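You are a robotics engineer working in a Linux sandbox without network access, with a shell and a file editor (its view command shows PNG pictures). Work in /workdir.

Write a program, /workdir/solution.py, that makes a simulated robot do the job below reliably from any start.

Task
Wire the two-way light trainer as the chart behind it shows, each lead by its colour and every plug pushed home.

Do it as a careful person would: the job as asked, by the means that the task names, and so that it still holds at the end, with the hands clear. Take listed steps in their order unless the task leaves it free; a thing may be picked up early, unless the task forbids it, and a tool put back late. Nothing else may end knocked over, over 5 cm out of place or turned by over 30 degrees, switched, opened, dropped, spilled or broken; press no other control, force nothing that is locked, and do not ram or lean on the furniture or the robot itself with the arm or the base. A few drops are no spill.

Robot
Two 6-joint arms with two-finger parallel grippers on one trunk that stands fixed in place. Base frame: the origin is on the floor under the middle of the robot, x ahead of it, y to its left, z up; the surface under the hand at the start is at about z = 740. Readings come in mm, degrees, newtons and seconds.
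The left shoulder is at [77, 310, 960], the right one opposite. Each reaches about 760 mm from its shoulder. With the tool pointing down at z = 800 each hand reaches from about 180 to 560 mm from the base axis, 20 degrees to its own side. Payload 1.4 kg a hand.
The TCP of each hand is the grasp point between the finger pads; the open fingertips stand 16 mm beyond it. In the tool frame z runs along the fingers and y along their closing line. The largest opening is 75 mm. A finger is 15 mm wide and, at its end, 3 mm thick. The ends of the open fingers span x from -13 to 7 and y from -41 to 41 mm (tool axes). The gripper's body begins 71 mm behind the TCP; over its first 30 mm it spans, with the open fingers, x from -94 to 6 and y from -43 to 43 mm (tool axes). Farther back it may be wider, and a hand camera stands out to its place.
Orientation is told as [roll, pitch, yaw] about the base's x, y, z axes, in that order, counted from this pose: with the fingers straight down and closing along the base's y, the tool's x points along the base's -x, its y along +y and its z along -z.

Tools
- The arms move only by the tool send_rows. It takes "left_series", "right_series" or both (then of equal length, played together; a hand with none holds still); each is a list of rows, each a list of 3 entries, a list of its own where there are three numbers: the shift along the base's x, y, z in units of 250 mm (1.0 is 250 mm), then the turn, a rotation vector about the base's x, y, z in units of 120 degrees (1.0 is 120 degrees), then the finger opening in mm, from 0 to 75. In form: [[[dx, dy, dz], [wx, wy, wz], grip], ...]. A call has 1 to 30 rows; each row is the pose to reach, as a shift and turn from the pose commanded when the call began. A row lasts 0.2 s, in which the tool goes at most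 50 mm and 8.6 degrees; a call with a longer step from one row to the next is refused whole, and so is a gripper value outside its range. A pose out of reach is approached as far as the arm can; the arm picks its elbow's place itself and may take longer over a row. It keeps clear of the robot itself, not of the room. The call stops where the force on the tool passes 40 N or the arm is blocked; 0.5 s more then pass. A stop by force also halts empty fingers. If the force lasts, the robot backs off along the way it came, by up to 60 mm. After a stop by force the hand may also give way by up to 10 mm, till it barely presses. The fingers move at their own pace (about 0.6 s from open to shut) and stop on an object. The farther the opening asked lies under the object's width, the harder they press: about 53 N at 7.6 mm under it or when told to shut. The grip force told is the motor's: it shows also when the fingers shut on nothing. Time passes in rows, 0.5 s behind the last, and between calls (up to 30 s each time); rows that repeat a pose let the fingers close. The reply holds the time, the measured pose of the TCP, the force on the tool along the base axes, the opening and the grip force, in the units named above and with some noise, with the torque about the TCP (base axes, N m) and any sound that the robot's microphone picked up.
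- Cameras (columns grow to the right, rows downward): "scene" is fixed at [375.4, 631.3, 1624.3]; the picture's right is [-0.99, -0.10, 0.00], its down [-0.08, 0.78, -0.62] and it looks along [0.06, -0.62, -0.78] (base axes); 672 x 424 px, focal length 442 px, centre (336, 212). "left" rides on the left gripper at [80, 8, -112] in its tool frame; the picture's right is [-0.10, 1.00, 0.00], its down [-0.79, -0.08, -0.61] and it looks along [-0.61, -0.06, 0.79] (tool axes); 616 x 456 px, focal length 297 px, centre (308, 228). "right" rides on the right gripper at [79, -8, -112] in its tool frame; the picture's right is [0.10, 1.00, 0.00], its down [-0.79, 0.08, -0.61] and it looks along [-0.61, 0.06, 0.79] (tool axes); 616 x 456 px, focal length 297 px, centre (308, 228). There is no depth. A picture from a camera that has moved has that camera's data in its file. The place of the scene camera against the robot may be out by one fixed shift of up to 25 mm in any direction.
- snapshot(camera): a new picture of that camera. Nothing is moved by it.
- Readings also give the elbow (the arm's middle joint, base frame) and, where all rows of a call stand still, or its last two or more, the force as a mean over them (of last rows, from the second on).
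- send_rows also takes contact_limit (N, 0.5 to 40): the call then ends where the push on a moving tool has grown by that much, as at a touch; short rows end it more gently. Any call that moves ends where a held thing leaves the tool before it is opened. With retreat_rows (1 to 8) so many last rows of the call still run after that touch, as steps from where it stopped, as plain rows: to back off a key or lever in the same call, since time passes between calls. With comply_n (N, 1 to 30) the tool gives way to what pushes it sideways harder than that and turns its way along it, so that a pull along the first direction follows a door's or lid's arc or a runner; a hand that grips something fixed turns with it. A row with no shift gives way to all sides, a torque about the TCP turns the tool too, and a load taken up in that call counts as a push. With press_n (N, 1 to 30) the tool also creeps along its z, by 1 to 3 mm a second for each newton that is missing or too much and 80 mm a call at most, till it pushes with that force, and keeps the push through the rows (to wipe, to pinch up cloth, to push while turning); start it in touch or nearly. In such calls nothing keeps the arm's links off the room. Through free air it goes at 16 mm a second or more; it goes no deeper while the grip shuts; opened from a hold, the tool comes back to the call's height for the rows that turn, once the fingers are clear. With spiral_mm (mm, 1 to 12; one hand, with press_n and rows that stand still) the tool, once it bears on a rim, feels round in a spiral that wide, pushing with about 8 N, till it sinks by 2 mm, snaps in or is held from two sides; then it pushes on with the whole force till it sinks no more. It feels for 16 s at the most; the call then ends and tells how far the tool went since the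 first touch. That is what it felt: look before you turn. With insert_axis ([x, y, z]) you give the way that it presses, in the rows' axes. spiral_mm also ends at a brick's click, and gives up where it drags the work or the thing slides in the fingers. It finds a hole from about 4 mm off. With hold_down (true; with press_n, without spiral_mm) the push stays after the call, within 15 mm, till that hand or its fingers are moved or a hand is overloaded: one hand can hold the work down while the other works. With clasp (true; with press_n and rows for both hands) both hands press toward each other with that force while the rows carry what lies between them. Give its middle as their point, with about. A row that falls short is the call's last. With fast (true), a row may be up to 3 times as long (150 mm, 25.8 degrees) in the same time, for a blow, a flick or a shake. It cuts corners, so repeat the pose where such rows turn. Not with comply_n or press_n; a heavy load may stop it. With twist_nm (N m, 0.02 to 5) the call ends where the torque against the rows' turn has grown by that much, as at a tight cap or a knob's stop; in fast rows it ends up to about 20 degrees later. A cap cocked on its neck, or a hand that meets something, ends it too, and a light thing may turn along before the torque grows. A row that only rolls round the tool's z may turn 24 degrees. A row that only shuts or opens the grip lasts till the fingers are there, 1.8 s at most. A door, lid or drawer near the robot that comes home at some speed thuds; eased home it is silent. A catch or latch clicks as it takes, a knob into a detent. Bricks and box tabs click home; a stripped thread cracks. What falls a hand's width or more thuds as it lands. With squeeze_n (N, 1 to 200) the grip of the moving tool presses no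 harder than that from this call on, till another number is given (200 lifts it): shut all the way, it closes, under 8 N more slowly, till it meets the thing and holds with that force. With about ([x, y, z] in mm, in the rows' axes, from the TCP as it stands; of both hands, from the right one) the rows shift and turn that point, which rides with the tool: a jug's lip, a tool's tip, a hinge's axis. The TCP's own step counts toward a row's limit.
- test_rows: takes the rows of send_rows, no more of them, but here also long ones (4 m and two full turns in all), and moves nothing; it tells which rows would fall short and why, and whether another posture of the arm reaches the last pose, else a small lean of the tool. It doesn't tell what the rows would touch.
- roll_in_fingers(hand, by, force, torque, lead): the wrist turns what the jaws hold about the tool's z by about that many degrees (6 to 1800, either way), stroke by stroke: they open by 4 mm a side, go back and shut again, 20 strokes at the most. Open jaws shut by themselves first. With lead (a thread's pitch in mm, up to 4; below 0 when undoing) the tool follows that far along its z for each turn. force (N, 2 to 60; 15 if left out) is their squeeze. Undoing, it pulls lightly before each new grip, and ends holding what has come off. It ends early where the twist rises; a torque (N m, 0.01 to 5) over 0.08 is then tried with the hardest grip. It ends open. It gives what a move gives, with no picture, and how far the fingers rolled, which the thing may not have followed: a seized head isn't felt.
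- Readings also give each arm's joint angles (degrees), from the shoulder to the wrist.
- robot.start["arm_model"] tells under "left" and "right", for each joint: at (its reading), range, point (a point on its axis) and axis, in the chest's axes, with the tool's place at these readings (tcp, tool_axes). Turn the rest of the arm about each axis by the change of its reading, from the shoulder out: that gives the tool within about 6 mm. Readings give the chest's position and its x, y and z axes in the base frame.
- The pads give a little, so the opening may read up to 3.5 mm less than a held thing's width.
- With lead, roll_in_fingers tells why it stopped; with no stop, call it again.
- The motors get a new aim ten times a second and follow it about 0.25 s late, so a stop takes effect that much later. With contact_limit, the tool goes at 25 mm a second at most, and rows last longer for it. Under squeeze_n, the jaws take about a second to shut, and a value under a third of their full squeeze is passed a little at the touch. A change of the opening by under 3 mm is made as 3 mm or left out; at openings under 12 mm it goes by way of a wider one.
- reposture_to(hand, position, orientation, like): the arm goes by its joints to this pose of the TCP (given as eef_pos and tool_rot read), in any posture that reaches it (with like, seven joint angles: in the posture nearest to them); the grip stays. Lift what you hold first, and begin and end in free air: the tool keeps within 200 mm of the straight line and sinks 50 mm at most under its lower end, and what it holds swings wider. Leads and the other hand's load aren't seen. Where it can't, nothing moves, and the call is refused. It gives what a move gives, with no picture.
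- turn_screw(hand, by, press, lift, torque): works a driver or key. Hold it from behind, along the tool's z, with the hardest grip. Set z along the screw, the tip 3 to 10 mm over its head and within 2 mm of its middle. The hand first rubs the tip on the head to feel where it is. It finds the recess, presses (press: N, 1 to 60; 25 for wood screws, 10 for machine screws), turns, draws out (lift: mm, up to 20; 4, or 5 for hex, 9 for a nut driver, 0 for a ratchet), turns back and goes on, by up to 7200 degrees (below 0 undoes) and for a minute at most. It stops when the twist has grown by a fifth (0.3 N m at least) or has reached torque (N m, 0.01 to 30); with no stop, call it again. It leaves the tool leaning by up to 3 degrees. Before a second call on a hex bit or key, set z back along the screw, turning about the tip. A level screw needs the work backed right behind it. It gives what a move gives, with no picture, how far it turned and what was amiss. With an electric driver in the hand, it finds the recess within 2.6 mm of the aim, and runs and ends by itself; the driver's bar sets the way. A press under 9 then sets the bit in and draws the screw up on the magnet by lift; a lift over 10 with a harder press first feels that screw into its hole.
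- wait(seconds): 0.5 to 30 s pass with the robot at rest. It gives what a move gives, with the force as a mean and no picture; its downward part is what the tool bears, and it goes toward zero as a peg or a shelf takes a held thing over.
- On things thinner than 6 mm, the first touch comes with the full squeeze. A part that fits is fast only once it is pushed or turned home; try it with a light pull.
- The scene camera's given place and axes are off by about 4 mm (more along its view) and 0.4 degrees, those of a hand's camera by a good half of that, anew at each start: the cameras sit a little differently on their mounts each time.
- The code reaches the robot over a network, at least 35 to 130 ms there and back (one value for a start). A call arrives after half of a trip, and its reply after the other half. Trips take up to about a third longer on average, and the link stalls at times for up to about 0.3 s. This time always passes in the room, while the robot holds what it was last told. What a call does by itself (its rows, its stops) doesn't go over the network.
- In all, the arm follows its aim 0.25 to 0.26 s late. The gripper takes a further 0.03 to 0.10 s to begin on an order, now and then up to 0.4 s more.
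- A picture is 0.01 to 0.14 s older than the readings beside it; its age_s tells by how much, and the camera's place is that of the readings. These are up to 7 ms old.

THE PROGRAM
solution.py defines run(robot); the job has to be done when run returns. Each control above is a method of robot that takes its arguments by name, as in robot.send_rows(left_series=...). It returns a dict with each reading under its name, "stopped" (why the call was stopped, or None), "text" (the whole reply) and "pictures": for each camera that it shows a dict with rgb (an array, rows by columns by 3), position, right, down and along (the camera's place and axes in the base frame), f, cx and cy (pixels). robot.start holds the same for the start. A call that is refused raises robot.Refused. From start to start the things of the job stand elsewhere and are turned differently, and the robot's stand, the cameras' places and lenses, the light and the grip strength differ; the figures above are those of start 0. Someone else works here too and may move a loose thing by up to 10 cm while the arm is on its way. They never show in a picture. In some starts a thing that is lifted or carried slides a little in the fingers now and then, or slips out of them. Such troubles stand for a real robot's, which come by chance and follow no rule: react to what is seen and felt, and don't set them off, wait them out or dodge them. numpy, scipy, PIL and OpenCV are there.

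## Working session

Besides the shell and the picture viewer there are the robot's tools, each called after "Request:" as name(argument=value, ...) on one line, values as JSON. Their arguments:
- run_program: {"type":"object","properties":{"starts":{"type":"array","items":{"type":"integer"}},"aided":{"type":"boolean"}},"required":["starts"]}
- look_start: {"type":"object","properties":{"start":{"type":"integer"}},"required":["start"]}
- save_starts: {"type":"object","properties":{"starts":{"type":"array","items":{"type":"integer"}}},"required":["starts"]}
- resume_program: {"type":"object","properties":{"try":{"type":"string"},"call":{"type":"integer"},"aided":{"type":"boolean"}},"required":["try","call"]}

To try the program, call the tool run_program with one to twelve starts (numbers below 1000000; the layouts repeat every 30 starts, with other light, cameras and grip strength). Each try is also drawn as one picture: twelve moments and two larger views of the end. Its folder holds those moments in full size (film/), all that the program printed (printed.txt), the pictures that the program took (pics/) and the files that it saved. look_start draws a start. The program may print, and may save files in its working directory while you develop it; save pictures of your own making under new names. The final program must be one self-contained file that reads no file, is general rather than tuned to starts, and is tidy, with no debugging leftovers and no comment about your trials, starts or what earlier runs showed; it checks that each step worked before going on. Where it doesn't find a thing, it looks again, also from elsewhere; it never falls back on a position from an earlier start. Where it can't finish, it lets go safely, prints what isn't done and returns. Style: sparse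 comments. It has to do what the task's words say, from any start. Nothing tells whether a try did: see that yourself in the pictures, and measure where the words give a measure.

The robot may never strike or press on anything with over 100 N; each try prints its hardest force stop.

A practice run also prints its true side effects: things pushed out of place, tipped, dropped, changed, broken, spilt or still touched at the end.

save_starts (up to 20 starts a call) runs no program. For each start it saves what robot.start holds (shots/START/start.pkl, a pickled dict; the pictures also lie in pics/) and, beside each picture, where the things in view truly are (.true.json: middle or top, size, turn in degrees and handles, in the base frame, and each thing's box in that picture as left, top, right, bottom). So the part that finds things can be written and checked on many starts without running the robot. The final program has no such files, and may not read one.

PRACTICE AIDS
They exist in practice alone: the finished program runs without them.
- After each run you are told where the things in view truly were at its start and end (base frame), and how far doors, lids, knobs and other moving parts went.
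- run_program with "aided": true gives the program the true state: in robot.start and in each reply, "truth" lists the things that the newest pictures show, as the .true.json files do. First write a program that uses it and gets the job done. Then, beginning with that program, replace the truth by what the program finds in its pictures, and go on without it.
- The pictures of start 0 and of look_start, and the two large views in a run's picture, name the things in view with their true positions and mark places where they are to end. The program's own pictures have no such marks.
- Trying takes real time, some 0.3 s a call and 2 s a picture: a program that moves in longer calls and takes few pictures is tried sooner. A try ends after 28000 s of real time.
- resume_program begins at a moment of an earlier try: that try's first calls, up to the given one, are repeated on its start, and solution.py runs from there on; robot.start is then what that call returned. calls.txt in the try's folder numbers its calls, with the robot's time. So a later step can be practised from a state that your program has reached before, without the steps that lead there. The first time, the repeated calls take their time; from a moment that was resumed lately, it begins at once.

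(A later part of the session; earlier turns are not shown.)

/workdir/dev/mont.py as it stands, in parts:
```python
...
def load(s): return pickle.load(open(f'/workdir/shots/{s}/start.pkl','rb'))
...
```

View /workdir/dev/m0.png

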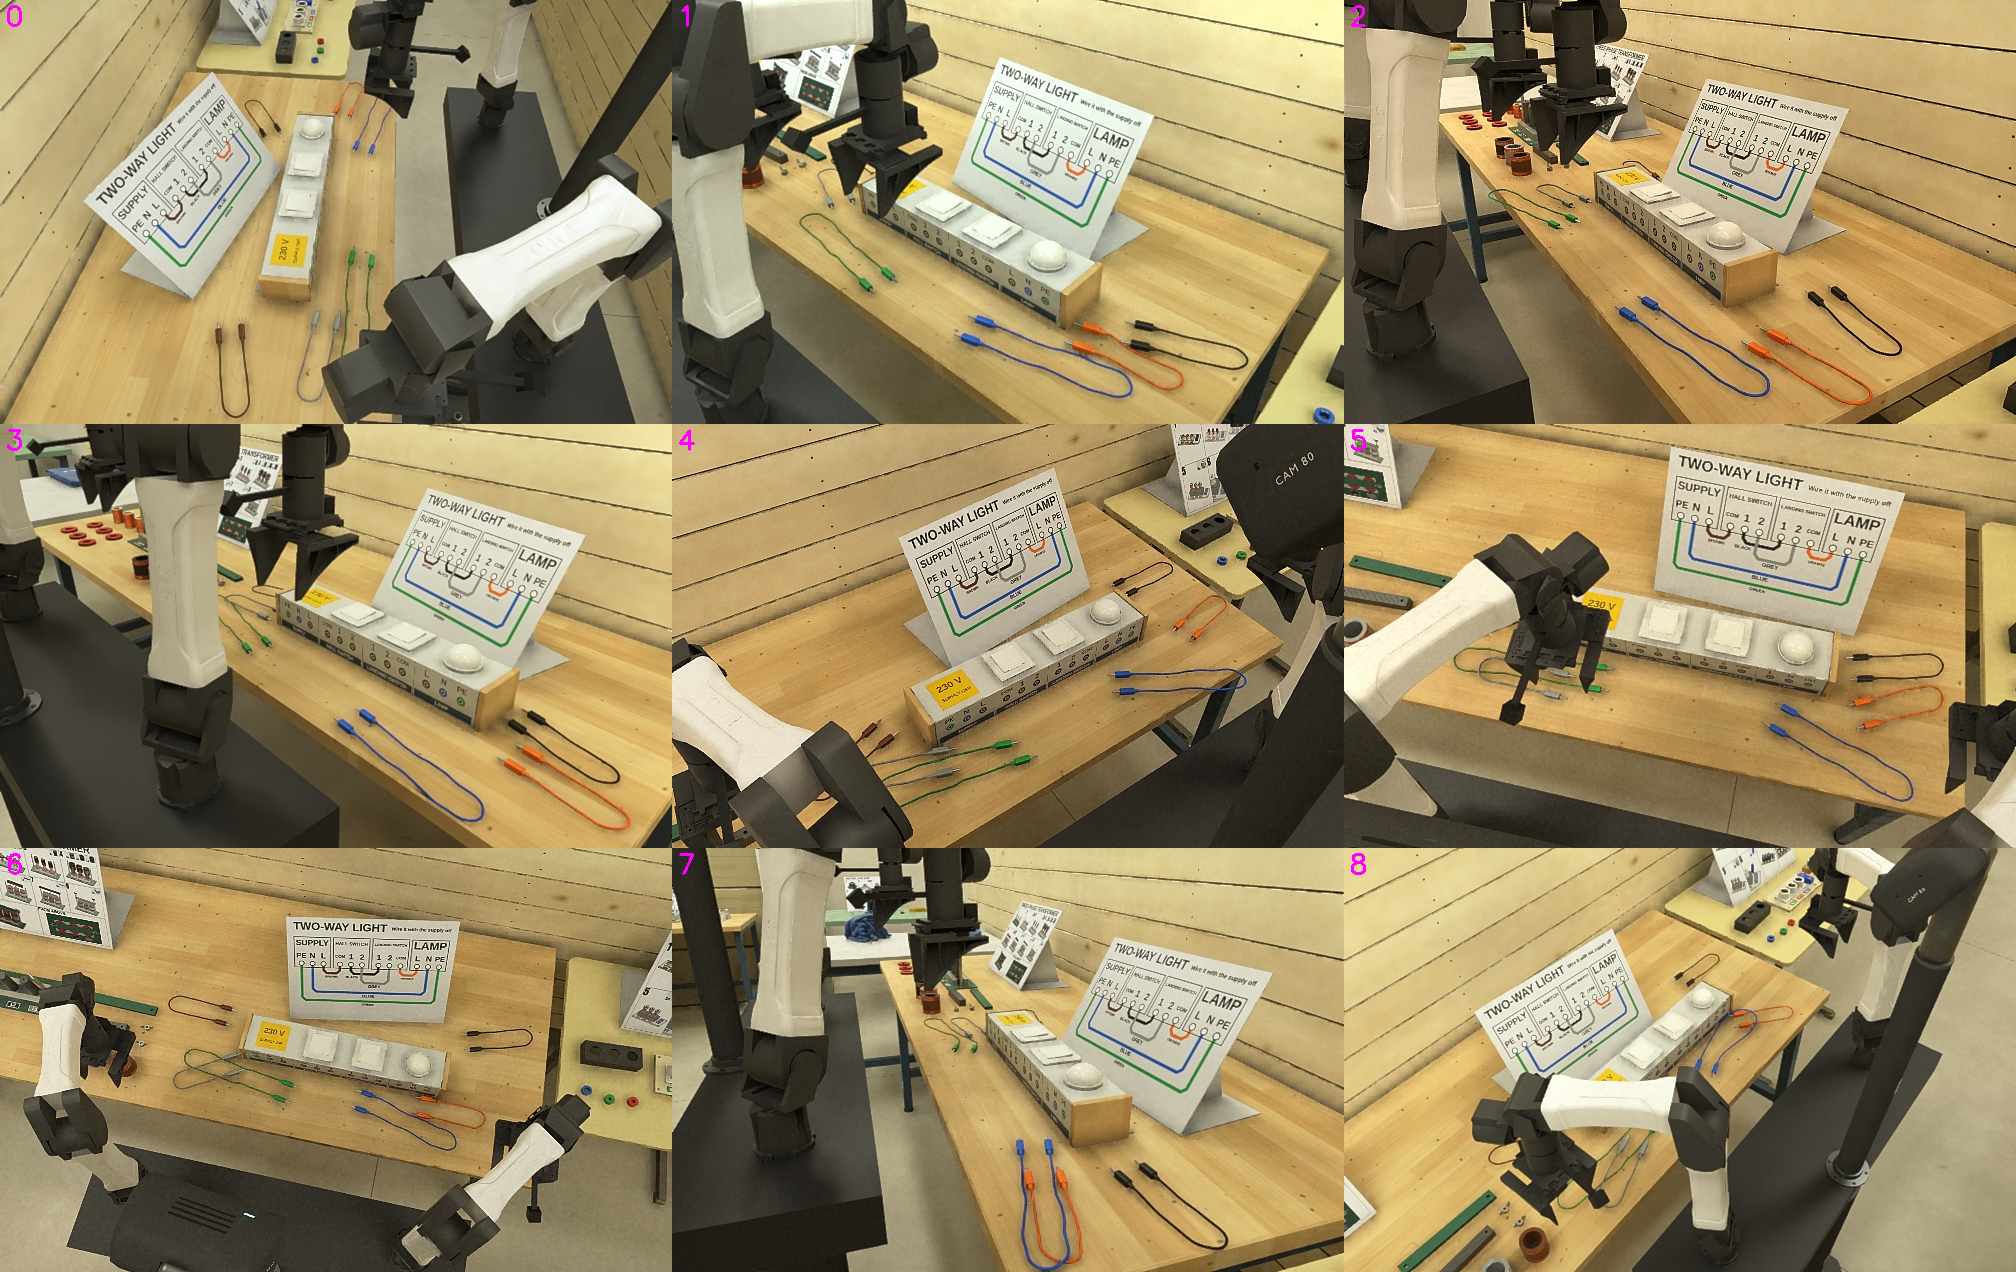

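View /workdir/dev/m1.png

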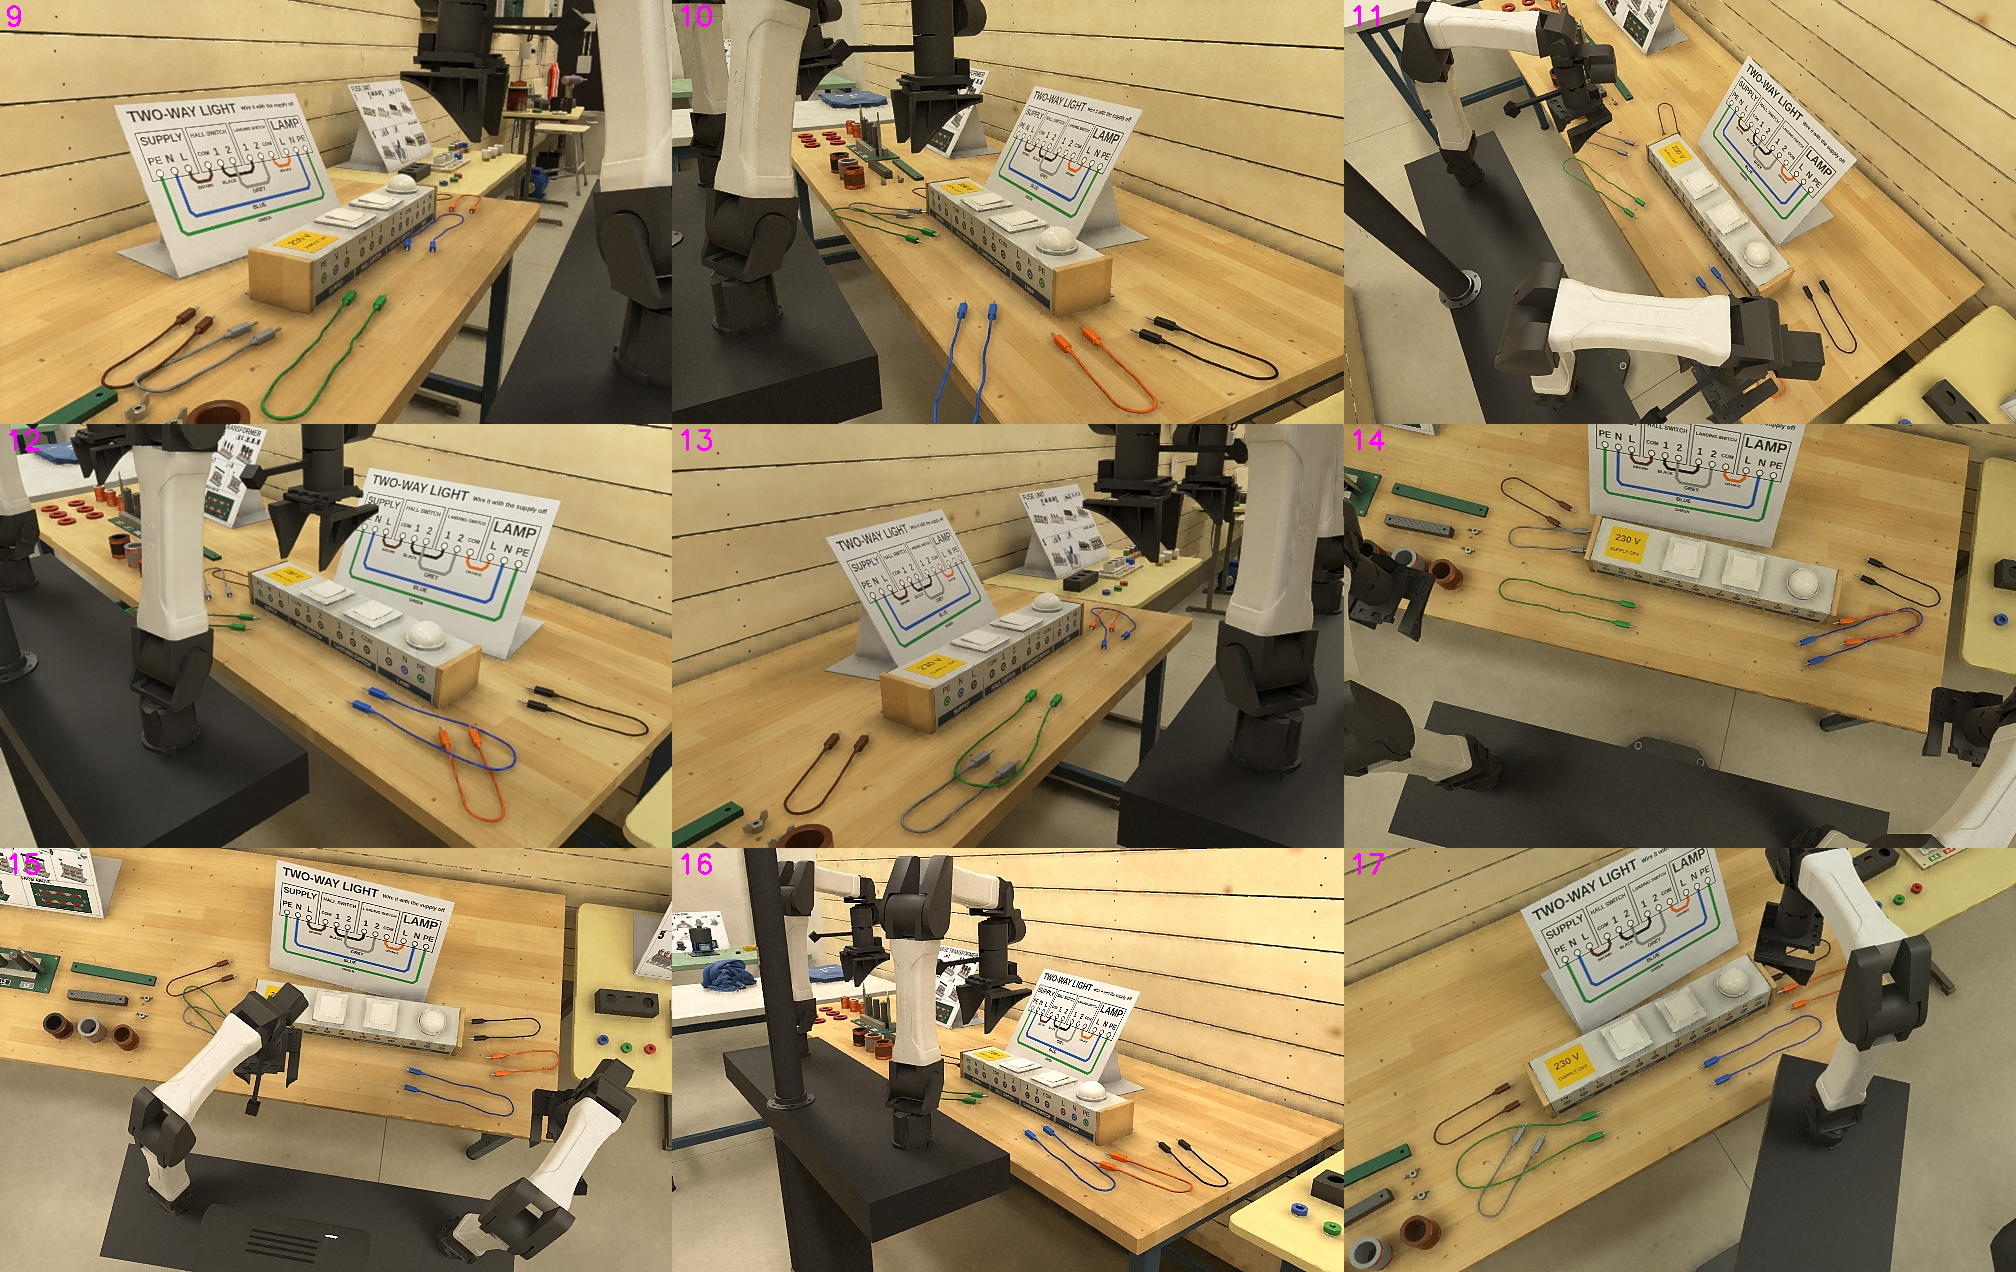

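View /workdir/dev/m2.png

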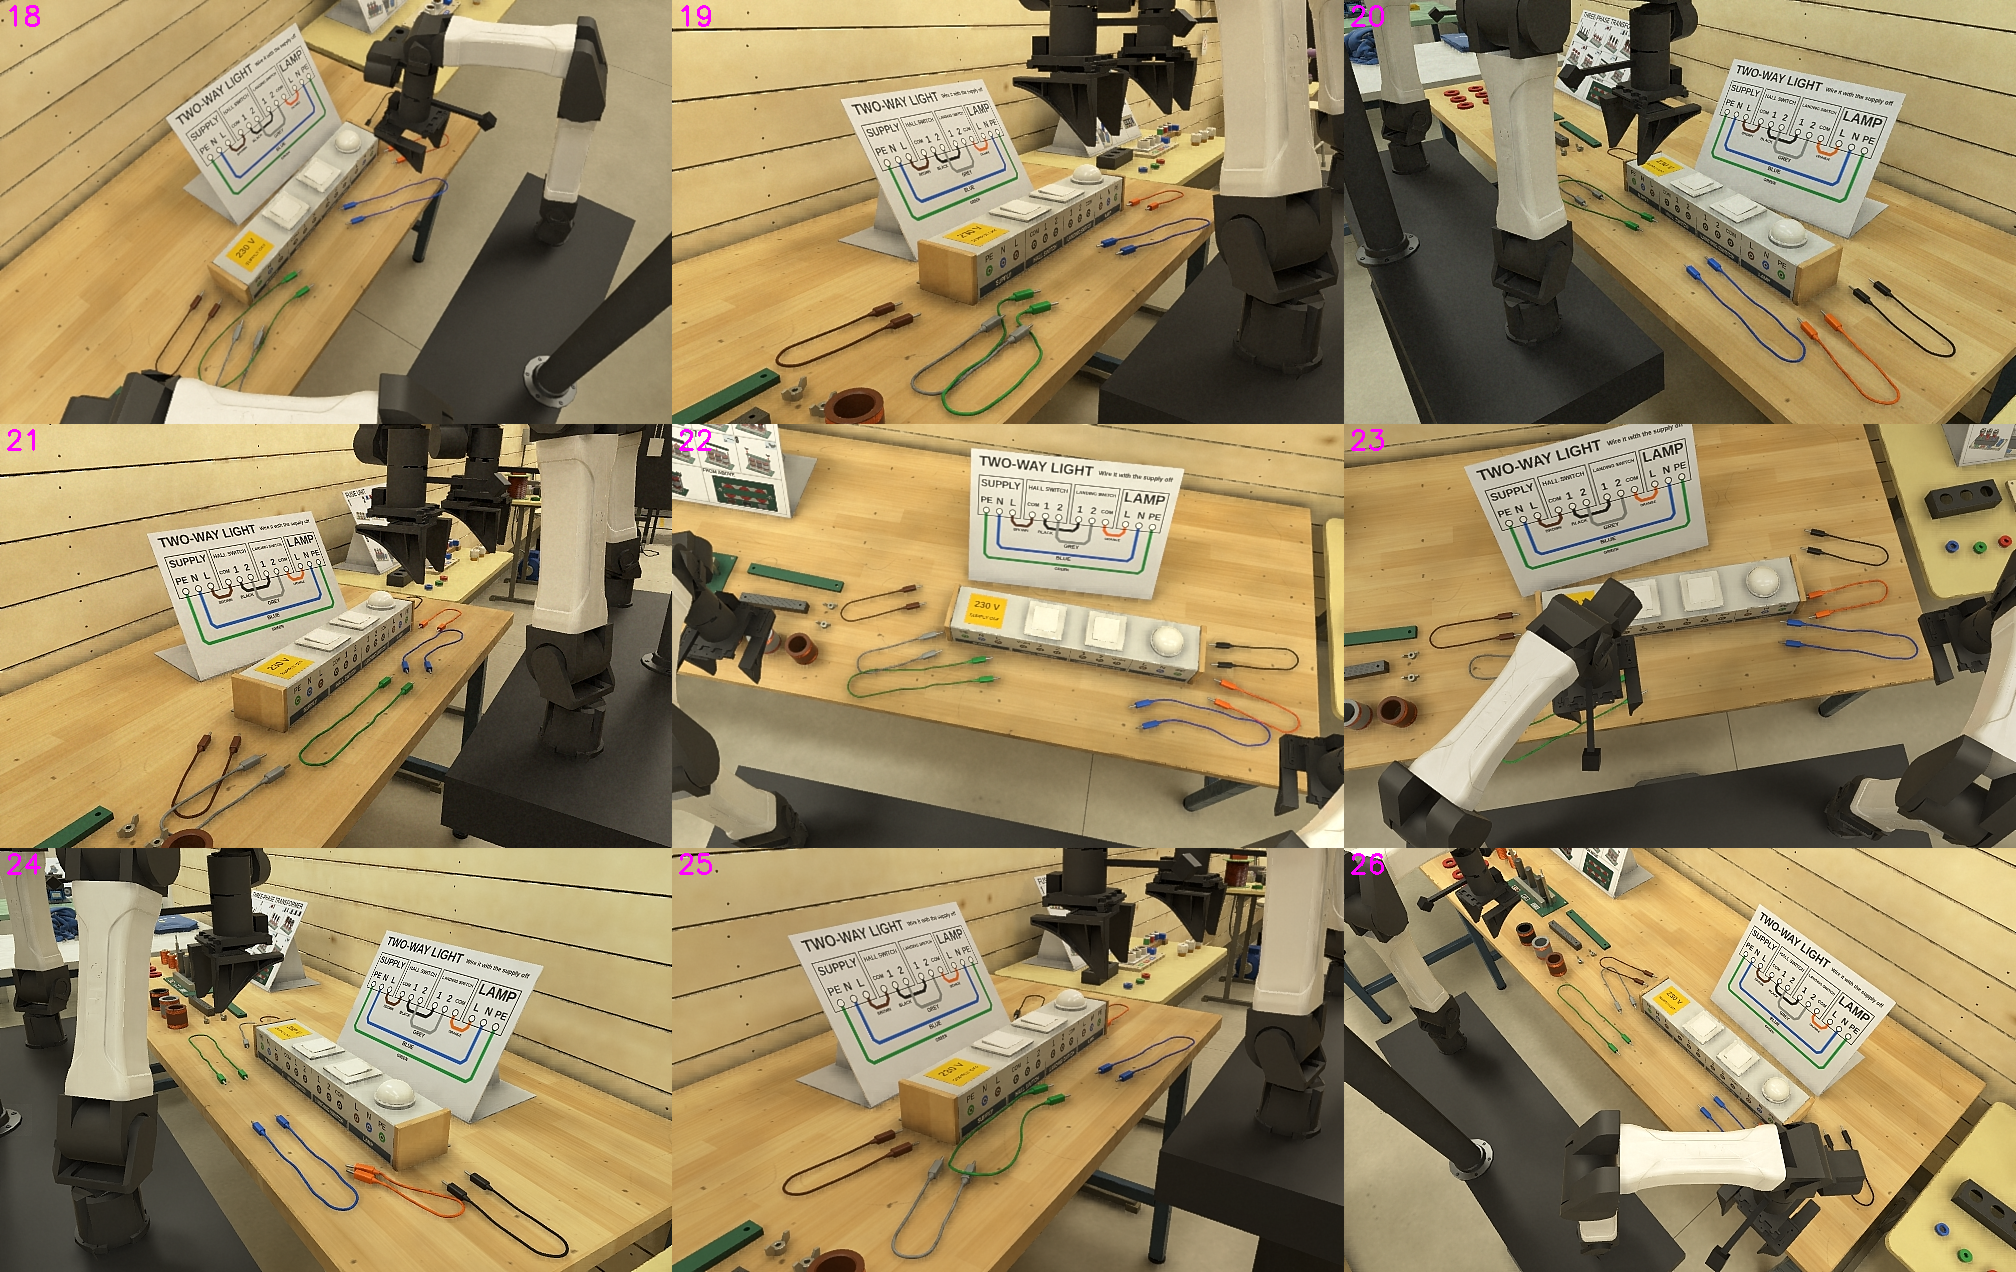

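```bash
cd /workdir; cat > dev/truth.py <<'E'
import json,glob,numpy as np
def things(s):
    out={}
    for c in ('scene','left','right'):
        for t in json.load(open(f'/workdir/shots/{s}/pics/000_{c}.true.json'))['things']:
            out[(t['name'],tuple(t['centre']))]=t
    return list(out.values())
if __name__=='__main__':
    names=set()
    for s in range(32):
        T=things(s); names|={t['name'] for t in T}
        print(s,' | '.join(f"{t['name'][:3]} {t['centre'][0]:.0f},{t['centre'][1]:.0f},{t['centre'][2]:.0f} y{t['yaw']:.0f} t{t['tilt']}" for t in sorted(T,key=lambda t:t['name']) if 'plug' in t['name']))
    print(names)
E
python3 dev/truth.py
```

```text
0 bla 631,-336,746 y33 t90 | bla 670,-311,746 y33 t90 | blu 360,-273,746 y-13 t90 | blu 404,-283,746 y-13 t90 | bro 645,285,746 y-162 t90 | bro 601,272,746 y-162 t90 | gre 451,230,746 y173 t90 | gre 405,235,746 y173 t90 | ora 429,-424,746 y-11 t90 | ora 474,-432,746 y-11 t90
1 bla 563,-542,746 y22 t90 | bla 605,-525,746 y22 t90 | blu 398,-331,746 y14 t90 | blu 442,-320,746 y14 t90 | bro 628,186,746 y169 t90 | bro 583,195,746 y169 t90 | gre 533,153,746 y156 t90 | gre 491,172,746 y156 t90 | ora 501,-476,746 y16 t90 | ora 545,-463,746 y16 t90
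2 bla 659,-338,746 y-9 t90 | bla 704,-346,746 y-9 t90 | blu 369,-220,746 y13 t90 | blu 414,-210,746 y13 t90 | bro 721,313,746 y171 t90 | gre 433,164,746 y-164 t90 | gre 499,257,746 y-169 t90 | gre 454,248,746 y-169 t90 | ora 489,-397,746 y14 t90 | ora 533,-386,746 y14 t90
3 bla 573,-416,746 y-11 t90 | bla 618,-424,746 y-11 t90 | blu 368,-225,746 y-5 t90 | blu 414,-229,746 y-5 t90 | gre 444,81,746 y166 t90 | gre 398,86,746 y165 t90 | gre 558,183,746 y-178 t90 | gre 514,184,746 y-177 t90 | ora 483,-464,746 y-4 t90 | ora 529,-467,746 y-4 t90
4 bla 601,-513,746 y2 t90 | bla 647,-512,746 y2 t90 | blu 376,-295,746 y-29 t90 | blu 416,-318,746 y-29 t90 | bro 575,171,746 y-159 t90 | bro 533,155,746 y-167 t90 | gre 452,79,746 y158 t90 | gre 407,96,746 y162 t90 | ora 409,-538,746 y14 t90 | ora 454,-527,746 y14 t90
5 bla 519,-348,746 y15 t90 | bla 564,-336,746 y15 t90 | blu 384,-198,746 y-19 t90 | blu 428,-213,746 y-19 t90 | bro 521,303,746 y-147 t90 | gre 434,147,746 y-177 t90 | gre 404,215,746 y178 t90 | gre 358,218,746 y178 t90 | ora 427,-368,746 y27 t90 | ora 468,-347,746 y27 t90
6 bla 621,-400,746 y17 t90 | bla 665,-387,746 y17 t90 | blu 396,-131,746 y-10 t90 | blu 442,-139,746 y-10 t90 | bro 602,272,746 y176 t90 | bro 556,275,746 y176 t90 | gre 471,222,747 y-149 t87 | gre 428,203,746 y-149 t90 | ora 413,-292,746 y0 t90 | ora 459,-292,746 y0 t90
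7 bla 500,-336,746 y8 t90 | bla 545,-329,746 y8 t90 | blu 388,-210,746 y-15 t90 | blu 433,-223,746 y-16 t90 | bro 640,355,746 y168 t90 | bro 595,364,746 y168 t90 | gre 481,341,746 y-173 t90 | gre 436,336,746 y-173 t90 | ora 372,-298,746 y-12 t90 | ora 417,-309,746 y-11 t90
8 bla 641,-357,746 y-3 t90 | bla 687,-359,746 y-3 t90 | blu 377,-126,746 y20 t90 | blu 421,-110,746 y20 t90 | gre 430,99,746 y-179 t90 | gre 384,100,746 y-174 t90 | gre 413,186,746 y-165 t90 | gre 368,166,746 y-160 t90 | ora 415,-309,746 y-35 t90 | ora 453,-335,746 y-35 t90
9 bla 583,-462,746 y-35 t90 | bla 620,-488,746 y-35 t90 | blu 408,-190,746 y18 t90 | blu 452,-176,746 y18 t90 | bro 607,234,746 y-171 t90 | bro 569,243,746 y-166 t90 | gre 517,232,746 y166 t90 | gre 479,230,746 y170 t90 | ora 415,-484,746 y8 t90 | ora 461,-477,746 y8 t90
10 bla 549,-394,746 y21 t90 | bla 592,-377,746 y21 t90 | blu 356,-202,746 y-32 t90 | blu 395,-226,746 y-32 t90 | gre 428,115,746 y-157 t90 | gre 386,97,746 y-159 t90 | gre 453,261,746 y-142 t90 | gre 416,242,746 y-142 t90 | ora 434,-349,746 y-4 t90 | ora 480,-353,746 y-4 t90
11 bla 647,-373,746 y-13 t90 | bla 692,-383,746 y-13 t90 | blu 436,-214,746 y3 t90 | blu 482,-212,746 y3 t90 | bro 648,224,746 y158 t90 | bro 606,241,746 y158 t90 | gre 510,281,746 y-146 t90 | gre 472,256,746 y-146 t90 | ora 420,-362,746 y-1 t90 | ora 465,-363,746 y-3 t90
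12 bla 586,-484,746 y18 t90 | bla 630,-470,746 y18 t90 | blu 377,-294,746 y11 t90 | blu 422,-286,746 y11 t90 | bro 515,186,746 y-172 t90 | gre 423,80,746 y-146 t90 | gre 456,211,746 y156 t90 | gre 414,231,746 y154 t90 | ora 417,-438,746 y-37 t90 | ora 453,-466,746 y-37 t90
13 bla 670,-300,746 y9 t90 | bla 715,-292,746 y9 t90 | blu 427,-259,746 y2 t90 | blu 442,-181,746 y21 t90 | bro 630,391,746 y-155 t90 | bro 588,371,746 y-155 t90 | gre 410,311,746 y175 t90 | gre 364,315,746 y175 t90 | ora 473,-295,746 y18 t90 | ora 518,-286,746 y15 t90
14 bla 643,-351,746 y-12 t90 | bla 688,-361,746 y-12 t90 | blu 430,-271,746 y34 t90 | blu 469,-246,746 y34 t90 | bro 655,337,746 y161 t90 | bro 612,351,746 y161 t90 | gre 607,287,746 y-172 t90 | gre 561,280,746 y-172 t90 | ora 491,-340,746 y25 t89 | ora 533,-319,746 y24 t90
15 bla 574,-336,746 y12 t90 | bla 619,-327,746 y12 t90 | blu 417,-176,746 y-8 t90 | blu 462,-182,746 y-8 t90 | bro 684,344,746 y-151 t90 | bro 644,322,746 y-152 t89 | gre 509,254,746 y162 t89 | gre 464,265,746 y166 t90 | ora 487,-396,746 y16 t90 | ora 531,-383,746 y16 t90
16 bla 569,-422,746 y-21 t90 | bla 611,-438,746 y-21 t90 | blu 384,-208,746 y-10 t90 | blu 429,-216,746 y-10 t90 | bro 565,270,746 y-166 t90 | bro 521,259,746 y-166 t90 | gre 405,193,746 y166 t90 | gre 361,205,746 y166 t90 | ora 412,-406,746 y15 t90 | ora 456,-395,746 y15 t90
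17 bla 211,-667,746 y-48 t90 | bla 242,-702,746 y-48 t90 | blu 271,-393,746 y-47 t90 | blu 302,-426,746 y-47 t90 | bro 691,-269,746 y138 t90 | bro 657,-238,746 y138 t90 | gre 627,-185,746 y169 t90 | gre 581,-176,746 y169 t90 | ora 148,-613,746 y-52 t90 | ora 177,-649,746 y-52 t90
18 bla 557,-459,746 y8 t90 | bla 602,-453,746 y8 t90 | blu 454,-163,746 y-33 t90 | blu 493,-188,746 y-33 t90 | bro 620,197,746 y-171 t90 | bro 574,190,746 y-171 t90 | gre 503,200,746 y-161 t90 | gre 459,186,746 y-161 t90 | ora 462,-393,746 y-30 t90 | ora 502,-416,746 y-30 t90
19 bla 554,-384,746 y31 t90 | blu 367,-106,746 y-18 t90 | blu 410,-120,746 y-18 t90 | bro 559,275,746 y167 t90 | bro 514,286,746 y167 t90 | gre 418,130,746 y154 t90 | gre 411,225,746 y178 t90 | gre 365,227,746 y178 t90 | ora 420,-373,746 y-8 t90 | ora 466,-379,746 y-8 t90
20 bla 572,-431,746 y-12 t90 | bla 617,-441,746 y-12 t90 | blu 388,-205,746 y-6 t90 | blu 433,-210,746 y-6 t90 | bro 622,216,746 y-170 t90 | bro 577,208,746 y-170 t90 | gre 401,147,746 y-178 t90 | gre 355,146,746 y-178 t90 | ora 436,-433,746 y-14 t90 | ora 480,-444,746 y-14 t90
21 bla 516,-321,746 y7 t90 | bla 562,-315,746 y7 t90 | blu 354,-40,746 y31 t90 | blu 393,-16,746 y31 t90 | bro 557,380,746 y-157 t90 | bro 514,360,746 y-153 t90 | gre 459,386,746 y167 t89 | gre 412,391,746 y169 t90 | ora 411,-266,746 y-1 t90 | ora 457,-267,746 y-1 t90
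22 bla 574,-444,746 y7 t90 | bla 619,-438,746 y7 t90 | blu 409,-298,746 y25 t90 | blu 451,-278,746 y25 t90 | bro 630,256,746 y-155 t90 | bro 589,236,746 y-155 t90 | gre 524,181,746 y-153 t90 | gre 480,171,746 y-148 t90 | ora 488,-440,746 y-14 t90 | ora 532,-451,746 y-14 t90
23 bla 609,-395,746 y-23 t90 | bla 651,-413,746 y-23 t90 | blu 406,-302,746 y-16 t90 | blu 450,-315,746 y-16 t90 | bro 557,271,746 y-180 t90 | bro 511,270,746 y-180 t90 | gre 388,39,746 y-161 t90 | gre 406,198,746 y169 t90 | ora 457,-377,746 y7 t90 | ora 503,-372,746 y7 t90
24 bla 508,-319,746 y1 t90 | bla 554,-318,746 y1 t90 | blu 339,-8,746 y0 t90 | blu 385,-8,746 y0 t90 | bro 634,369,746 y-178 t90 | bro 588,367,746 y-178 t90 | gre 520,348,746 y164 t90 | gre 476,361,746 y164 t90 | ora 411,-220,746 y26 t90 | ora 421,-206,746 y37 t90
25 bla 647,-140,746 y22 t90 | bla 690,-123,746 y22 t90 | blu 349,59,746 y-13 t90 | blu 394,49,746 y-13 t90 | bro 563,432,746 y164 t90 | bro 519,445,746 y164 t90 | gre 449,174,746 y156 t90 | gre 453,456,746 y-161 t90 | gre 409,441,746 y-161 t90 | ora 489,-172,746 y2 t90
26 bla 603,-461,746 y-29 t90 | bla 644,-483,746 y-29 t90 | blu 431,-208,746 y-2 t90 | blu 477,-209,746 y-2 t90 | bro 629,233,746 y-162 t90 | bro 587,227,746 y-159 t88 | gre 519,179,746 y162 t90 | gre 475,193,746 y162 t90 | ora 462,-347,746 y17 t90 | ora 506,-334,746 y17 t90
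27 bla 644,-320,746 y24 t90 | bla 686,-301,746 y24 t90 | blu 388,-98,746 y-7 t90 | blu 434,-103,746 y-7 t90 | bro 704,288,746 y-178 t90 | bro 658,287,746 y-178 t90 | gre 417,51,746 y180 t90 | gre 465,279,746 y-147 t90 | ora 467,-380,746 y34 t90 | ora 505,-353,746 y35 t90
28 bla 595,-473,746 y10 t90 | bla 640,-464,746 y10 t90 | blu 353,-307,746 y-29 t90 | blu 393,-329,746 y-29 t90 | bro 660,154,746 y149 t90 | bro 621,178,746 y149 t90 | gre 491,199,746 y159 t90 | gre 448,215,746 y159 t90 | ora 472,-433,746 y-3 t90 | ora 518,-435,746 y-3 t90
29 bla 525,-329,746 y-13 t90 | bla 570,-339,746 y-13 t90 | blu 382,-159,746 y1 t90 | blu 432,-161,746 y-1 t90 | bro 548,388,746 y170 t90 | bro 502,396,746 y170 t90 | gre 363,281,746 y-178 t90 | gre 294,290,746 y175 t89 | ora 370,-226,746 y-4 t90 | ora 416,-218,746 y-2 t90
30 bla 631,-336,746 y33 t90 | bla 670,-311,746 y33 t90 | blu 360,-273,746 y-13 t90 | blu 404,-283,746 y-13 t90 | bro 645,285,746 y-162 t90 | bro 601,272,746 y-162 t90 | gre 451,230,746 y173 t90 | gre 405,235,746 y173 t90 | ora 429,-424,746 y-11 t90 | ora 474,-432,746 y-11 t90
31 bla 563,-542,746 y22 t90 | bla 605,-525,746 y22 t90 | blu 398,-331,746 y14 t90 | blu 442,-320,746 y14 t90 | bro 628,186,746 y169 t90 | bro 583,195,746 y169 t90 | gre 533,153,746 y156 t90 | gre 491,172,746 y156 t90 | ora 501,-476,746 y16 t90 | ora 545,-463,746 y16 t90
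{'grey patch lead', 'brown patch lead', 'orange patch lead', 'grey plug', 'green patch lead', 'black patch lead', 'orange plug', 'black plug', 'brown plug', 'blue plug', 'green plug', 'blue patch lead'}
```

```bash
cd /workdir; cat > dev/base0.py <<'E'
import numpy as np, cv2, pickle, time, os
from scipy.spatial.transform import Rotation as Rot
R0=np.diag([-1.,1.,-1.])
def rpy(r,p,y): return Rot.from_euler('xyz',[r,p,y],degrees=True).as_matrix()@R0
def torpy(R): return Rot.from_matrix(R@R0).as_euler('xyz',degrees=True)
LOG=[]
class B:
    def __init__(s,robot):
        s.r=robot; s.last=robot.start; s.grip={'left':75,'right':75}; s.n=0
    def pose(s,h): return np.array(s.last[h+'_eef_pos'],float), rpy(*s.last[h+'_tool_rot'])
    def note(s,tag,rep,**k):
        s.last=rep; LOG.append((tag,rep,k))
    def rel(s,h,d,w=(0,0,0),grip=None,step=40,astep=7,hold=0,tag='',**kw):
        d=np.array(d,float); w=np.array(w,float)
        if grip is not None: s.grip[h]=grip
        n=max(1,int(np.ceil(max(np.linalg.norm(d)/step,np.linalg.norm(w)/astep))))
        rows=[[list(d*i/n/250),list(w*i/n/120),s.grip[h]] for i in range(1,n+1)]
        rows+=[rows[-1]]*hold
        t=time.time()
        rep=s.r.send_rows(**{h+'_series':rows},**kw); s.note('move',rep,h=h,d=d,w=w,kw=kw)
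        print(tag,h,'d',d.round(1),'w',w.round(1),'->',rep[h+'_eef_pos'],rep[h+'_tool_rot'],'F',rep[h+'_ft_force'],'o',rep[h+'_opening'],rep['stopped'],'t',rep['clock'],list(rep.get('pictures',{})),'%.1f'%(time.time()-t))
        return rep
    def to(s,h,p,R,it=1,**kw):
        for i in range(it):
            p0,Rr=s.pose(h)
            rep=s.rel(h,np.array(p)-p0,Rot.from_matrix(R@Rr.T).as_rotvec(degrees=True),**kw)
        return rep
    def snap(s,c,tag=''):
        t=time.time()
        rep=s.r.snapshot(camera=c); LOG.append(('snap',rep,dict(c=c,tag=tag)))
        print('snap',c,tag,'%.1f'%(time.time()-t)); return rep
def save(): pickle.dump(LOG,open('log.pkl','wb'))
E
cat dev/base0.py > solution.py; cat >> solution.py <<'E'
def run(robot):
    b=B(robot)
    print(os.getcwd(), os.listdir('.'), os.path.exists('/workdir/dev'))
    print([m for m in dir(robot) if not m.startswith('_')])
    rep=b.to('right',[330,-100,900],rpy(0,0,0),it=3)
    print(rep['text'])
    rep=b.snap('right'); print(rep['text'], list(rep))
    b.to('right',[360,-40,840],rpy(0,-20,0),it=3)
    b.snap('right')
    b.to('right',[430,-40,800],rpy(0,-20,0),it=3)
    b.snap('right')
    b.to('right',[430,-40,800],rpy(0,-20,0),grip=12,hold=3)
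    b.snap('right')
    b.to('right',[404,-283,830],rpy(0,0,77),it=3,grip=30)
    b.snap('right')
    b.to('right',[404,-283,775],rpy(0,0,77),it=3)
    b.snap('right')
    b.snap('scene')
    save()
E
```

```text
(no output)
```

Request:
run_program(starts=[0], aided=true)

```text
start 0: the program ran to its end; ended at 18 s after 23 calls; force stops 0; side effects: none; picture: runs/004_start0/film.png
truly, at the start (base frame, mm): brown patch lead middle [591.0, 377.0, 743.0]; brown plug middle [645.0, 285.0, 746.0], turned -162.0 degrees; brown plug middle [601.0, 272.0, 746.0], turned -162.0 degrees; black patch lead middle [707.0, -410.0, 743.0]; black plug middle [631.0, -336.0, 746.0], turned 33.0 degrees; black plug middle [670.0, -311.0, 746.0], turned 33.0 degrees; grey patch lead middle [441.0, 335.0, 743.0]; grey plug middle [451.0, 230.0, 746.0], turned 173.0 degrees; grey plug middle [405.0, 235.0, 746.0], turned 173.0 degrees; orange patch lead middle [432.0, -529.0, 743.0]; orange plug middle [429.0, -424.0, 746.0], turned -11.0 degrees; orange plug middle [474.0, -432.0, 746.0], turned -11.0 degrees; blue patch lead middle [347.0, -427.0, 742.0]; blue plug middle [360.0, -273.0, 746.0], turned -13.0 degrees; blue plug middle [404.0, -283.0, 746.0], turned -13.0 degrees; green patch lead middle [366.0, 242.0, 742.0]
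truly, at the end (base frame, mm): brown patch lead middle [591.0, 377.0, 743.0]; brown plug middle [645.0, 285.0, 746.0], turned -162.0 degrees; brown plug middle [601.0, 272.0, 746.0], turned -162.0 degrees; black patch lead middle [707.0, -410.0, 743.0]; black plug middle [631.0, -336.0, 746.0], turned 33.0 degrees; black plug middle [670.0, -311.0, 746.0], turned 33.0 degrees; grey patch lead middle [441.0, 335.0, 743.0]; grey plug middle [451.0, 230.0, 746.0], turned 173.0 degrees; grey plug middle [405.0, 235.0, 746.0], turned 173.0 degrees; blue patch lead middle [347.0, -427.0, 742.0]; blue plug middle [360.0, -273.0, 746.0], turned -13.0 degrees; blue plug middle [404.0, -283.0, 746.0], turned -13.0 degrees; green patch lead middle [366.0, 242.0, 742.0]; green plug middle [387.0, 71.0, 746.0], turned 173.0 degrees; green plug middle [341.0, 77.0, 746.0], turned 173.0 degrees; brown banded coil middle [380.0, 494.0, 766.0], turned -90.0 degrees
ening: 74.9
left_grasp_force: 0.0
left_joint angles: [-30.7, 5.1, 0.0, 93.9, 80.3, 90.8, -30.6]
left_elbow: [96.9, 321.8, 1222.9]
right_eef_pos: [328.2, -100.5, 897.6]
right_tool_rot: [-0.2, 0.5, -0.1]
right_ft_force: [-1.6, -1.2, -0.2]
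right_ft_torque: [-0.01, -0.04, 0.05]
right_opening: 74.9
right_grasp_force: 0.0
right_joint angles: [32.5, 24.3, 0.0, 93.9, 62.3, 89.9, 32.6]
right_elbow: [167.9, -231.0, 1200.9]
right joints allow a turn about the tool's z of: [80.0, -160.0]
chest position: [0.1, 0.0, 960.0]
chest axes: [[1.0, 0.0, 0.0], [0.0, 1.0, 0.0], [0.0, 0.0, 1.0]]
snap right  0.6
taken ['stopped', 'text', 'taken', 'truth', 'pictures']
 right d [ 31.8  60.5 -57.6] w [  0.2 -20.5   0.1] -> [365.2, -33.6, 847.7] [0.9, -20.3, -0.1] F [0.1, -1.7, 1.2] o 74.9 None t 4.4 [] 1.3
 right d [-5.2 -6.4 -7.7] w [-0.8  0.3 -0.2] -> [359.5, -40.3, 837.7] [-0.5, -19.9, 0.0] F [0.1, 0.4, 1.0] o 74.9 None t 5.2 [] 0.7
 right d [0.5 0.3 2.3] w [ 0.5 -0.1  0.2] -> [359.4, -40.1, 837.4] [-0.4, -19.9, 0.0] F [1.0, 0.2, 1.0] o 74.9 None t 6.1 [] 1.3
snap right  0.7
 right d [ 70.6   0.1 -37.4] w [ 0.4 -0.1  0.1] -> [424.3, -39.7, 799.5] [-0.4, -20.2, -0.2] F [-2.5, -1.7, 0.9] o 74.9 None t 7.2 [] 1.4
 right d [ 5.7 -0.3  0.5] w [0.4 0.2 0.3] -> [430.7, -39.0, 798.5] [0.1, -20.1, 0.2] F [-2.3, -1.2, 0.7] o 74.9 None t 8.0 [] 1.0
 right d [-0.7 -1.   1.5] w [-0.1  0.1 -0.2] -> [431.2, -38.6, 800.2] [0.1, -20.1, 0.1] F [-1.3, -0.6, -0.8] o 74.9 None t 8.8 [] 1.1
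snap right  0.6
 right d [-1.2 -1.4 -0.2] w [-0.1  0.1 -0.1] -> [432.0, -40.1, 800.2] [0.4, -19.9, -0.2] F [-0.6, -0.1, -0.2] o 11.5 None t 10.4 [] 1.5
snap right  0.7
 right d [ -28.  -242.9   29.8] w [-13.7  16.6  76.3] -> [405.9, -280.7, 823.1] [-0.1, 0.0, 76.8] F [1.1, -0.7, -0.4] o 29.5 None t 13.5 [] 2.6
 right d [-1.9 -2.3  6.9] w [0.  0.1 0.2] -> [403.4, -284.6, 830.6] [-0.1, 0.0, 77.1] F [0.7, 0.8, -1.3] o 29.5 None t 14.3 [] 1.4
 right d [ 0.6  1.6 -0.6] w [ 0.   0.1 -0.1] -> [403.0, -284.5, 830.7] [0.1, 0.1, 77.1] F [-0.4, 0.5, 0.4] o 29.5 None t 15.2 [] 1.3
snap right  1.2
 right d [  1.    1.5 -55.7] w [ 0.1 -0.1 -0.1] -> [407.4, -283.9, 785.7] [-0.6, -0.2, 77.1] F [-0.9, -0.4, 0.9] o 29.5 None t 16.3 [] 1.1
 right d [ -3.4   0.9 -10.7] w [-0.1  0.6 -0.1] -> [403.1, -283.8, 774.2] [-0.1, 0.0, 77.2] F [0.4, -0.5, 0.3] o 29.5 None t 17.1 [] 1.0
 right d [0.9 0.8 0.8] w [ 0.   0.1 -0.2] -> [400.3, -283.7, 771.0] [0.6, 0.3, 77.1] F [-0.8, -0.5, 0.4] o 29.5 None t 18.0 [] 1.1
snap right  0.6
snap scene  0.6
```

```bash
cd /workdir; ls -R runs/004_start0 | head -60; head -30 runs/004_start0/printed.txt; head -5 runs/004_start0/calls.txt; cat > dev/tile.py <<'E'
import cv2,numpy as np,sys
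def tile(files,out,cols=3,scale=1.0,crop=None):
    ims=[]
    for f in files:
        im=cv2.imread(f) if isinstance(f,str) else f
        if crop: im=im[crop[1]:crop[3],crop[0]:crop[2]]
        if scale!=1: im=cv2.resize(im,None,fx=scale,fy=scale,interpolation=cv2.INTER_CUBIC if scale>1 else cv2.INTER_AREA)
        else: im=im.copy()
        if isinstance(f,str): cv2.putText(im,f.split('/')[-1][:-4],(5,18),0,0.6,(255,0,255),2)
        ims.append(im)
    h=max(i.shape[0] for i in ims); w=max(i.shape[1] for i in ims)
    ims=[cv2.copyMakeBorder(i,0,h-i.shape[0],0,w-i.shape[1],0) for i in ims]
    while len(ims)%cols: ims.append(ims[0]*0)
    cv2.imwrite(out,np.vstack([np.hstack(ims[i:i+cols]) for i in range(0,len(ims),cols)]))
if __name__=='__main__':
    tile(sys.argv[4:],sys.argv[1],int(sys.argv[2]),float(sys.argv[3]))
E
python3 dev/tile.py dev/t.png 2 1.5 $(ls runs/004_start0/pics/*right.png | tail -6)
```

```text
runs/004_start0:
calls.txt
film
film.png
log.pkl
pics
printed.txt
solution.py

runs/004_start0/film:
00_0s.png
01_0s.png
02_5s.png
03_5s.png
04_10s.png
05_10s.png
06_16s.png
07_16s.png
08_18s.png
09_18s.png
10_18s.png
11_18s.png

runs/004_start0/pics:
000_left.json
000_left.png
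000_right.json
000_right.png
000_scene.json
000_scene.png
004_right.json
004_right.png
009_right.json
009_right.png
013_right.json
013_right.png
016_right.json
016_right.png
020_right.json
020_right.png
025_right.json
025_right.png
026_scene.json
026_scene.png
/workdir/runs/004_start0 ['.link', 'solution.py', 'printed.txt', 'pics'] True
['Refused', 'start']
 right d [  34.6   63.1 -108.3] w [-0.4  1.1 -0.1] -> [331.7, -104.0, 905.1] [0.5, -0.8, 0.3] F [-0.1, 0.1, 1.1] o 74.9 None t 1.4 [] 1.8
 right d [-1.7  4.  -5.1] w [-0.5  0.8 -0.3] -> [328.1, -101.1, 898.0] [-0.2, 0.4, -0.1] F [0.1, -0.3, 0.4] o 74.9 None t 2.2 [] 1.0
 right d [1.9 1.1 2. ] w [ 0.2 -0.4  0.1] -> [328.2, -100.5, 897.6] [-0.2, 0.5, -0.1] F [-1.6, -1.2, -0.2] o 74.9 None t 3.1 [] 1.0
clock: 3.1
left_eef_pos: [270.8, 454.1, 1003.5]
left_tool_rot: [1.1, -0.1, 0.1]
left_ft_force: [-0.4, -0.3, -0.3]
left_ft_torque: [0.0, -0.02, 0.03]
left_opening: 74.9
left_grasp_force: 0.0
left_joint angles: [-30.7, 5.1, 0.0, 93.9, 80.3, 90.8, -30.6]
left_elbow: [96.9, 321.8, 1222.9]
right_eef_pos: [328.2, -100.5, 897.6]
right_tool_rot: [-0.2, 0.5, -0.1]
right_ft_force: [-1.6, -1.2, -0.2]
right_ft_torque: [-0.01, -0.04, 0.05]
right_opening: 74.9
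right_grasp_force: 0.0
right_joint angles: [32.5, 24.3, 0.0, 93.9, 62.3, 89.9, 32.6]
right_elbow: [167.9, -231.0, 1200.9]
right joints allow a turn about the tool's z of: [80.0, -160.0]
chest position: [0.1, 0.0, 960.0]
chest axes: [[1.0, 0.0, 0.0], [0.0, 1.0, 0.0], [0.0, 0.0, 1.0]]
snap right  0.6
taken ['stopped', 'text', 'taken', 'truth', 'pictures']
 right d [ 31.8  60.5 -57.6] w [  0.2 -20.5   0.1] -> [365.2, -33.6, 847.7] [0.9, -20.3, -0.1] F [0.1, -1.7, 1.2] o 74.9 None t 4.4 [] 1.3
 right d [-5.2 -6.4 -7.7] w [-0.8  0.3 -0.2] -> [359.5, -40.3, 837.7] [-0.5, -19.9, 0.0] F [0.1, 0.4, 1.0] o 74.9 None t 5.2 [] 0.7
 right d [0.5 0.3 2.3] w [ 0.5 -0.1  0.2] -> [359.4, -40.1, 837.4] [-0.4, -19.9, 0.0] F [1.0, 0.2, 1.0] o 74.9 None t 6.1 [] 1.3
1 1.4 s send_rows
2 2.2 s send_rows
3 3.1 s send_rows
4 3.2 s snapshot
5 4.4 s send_rows
```

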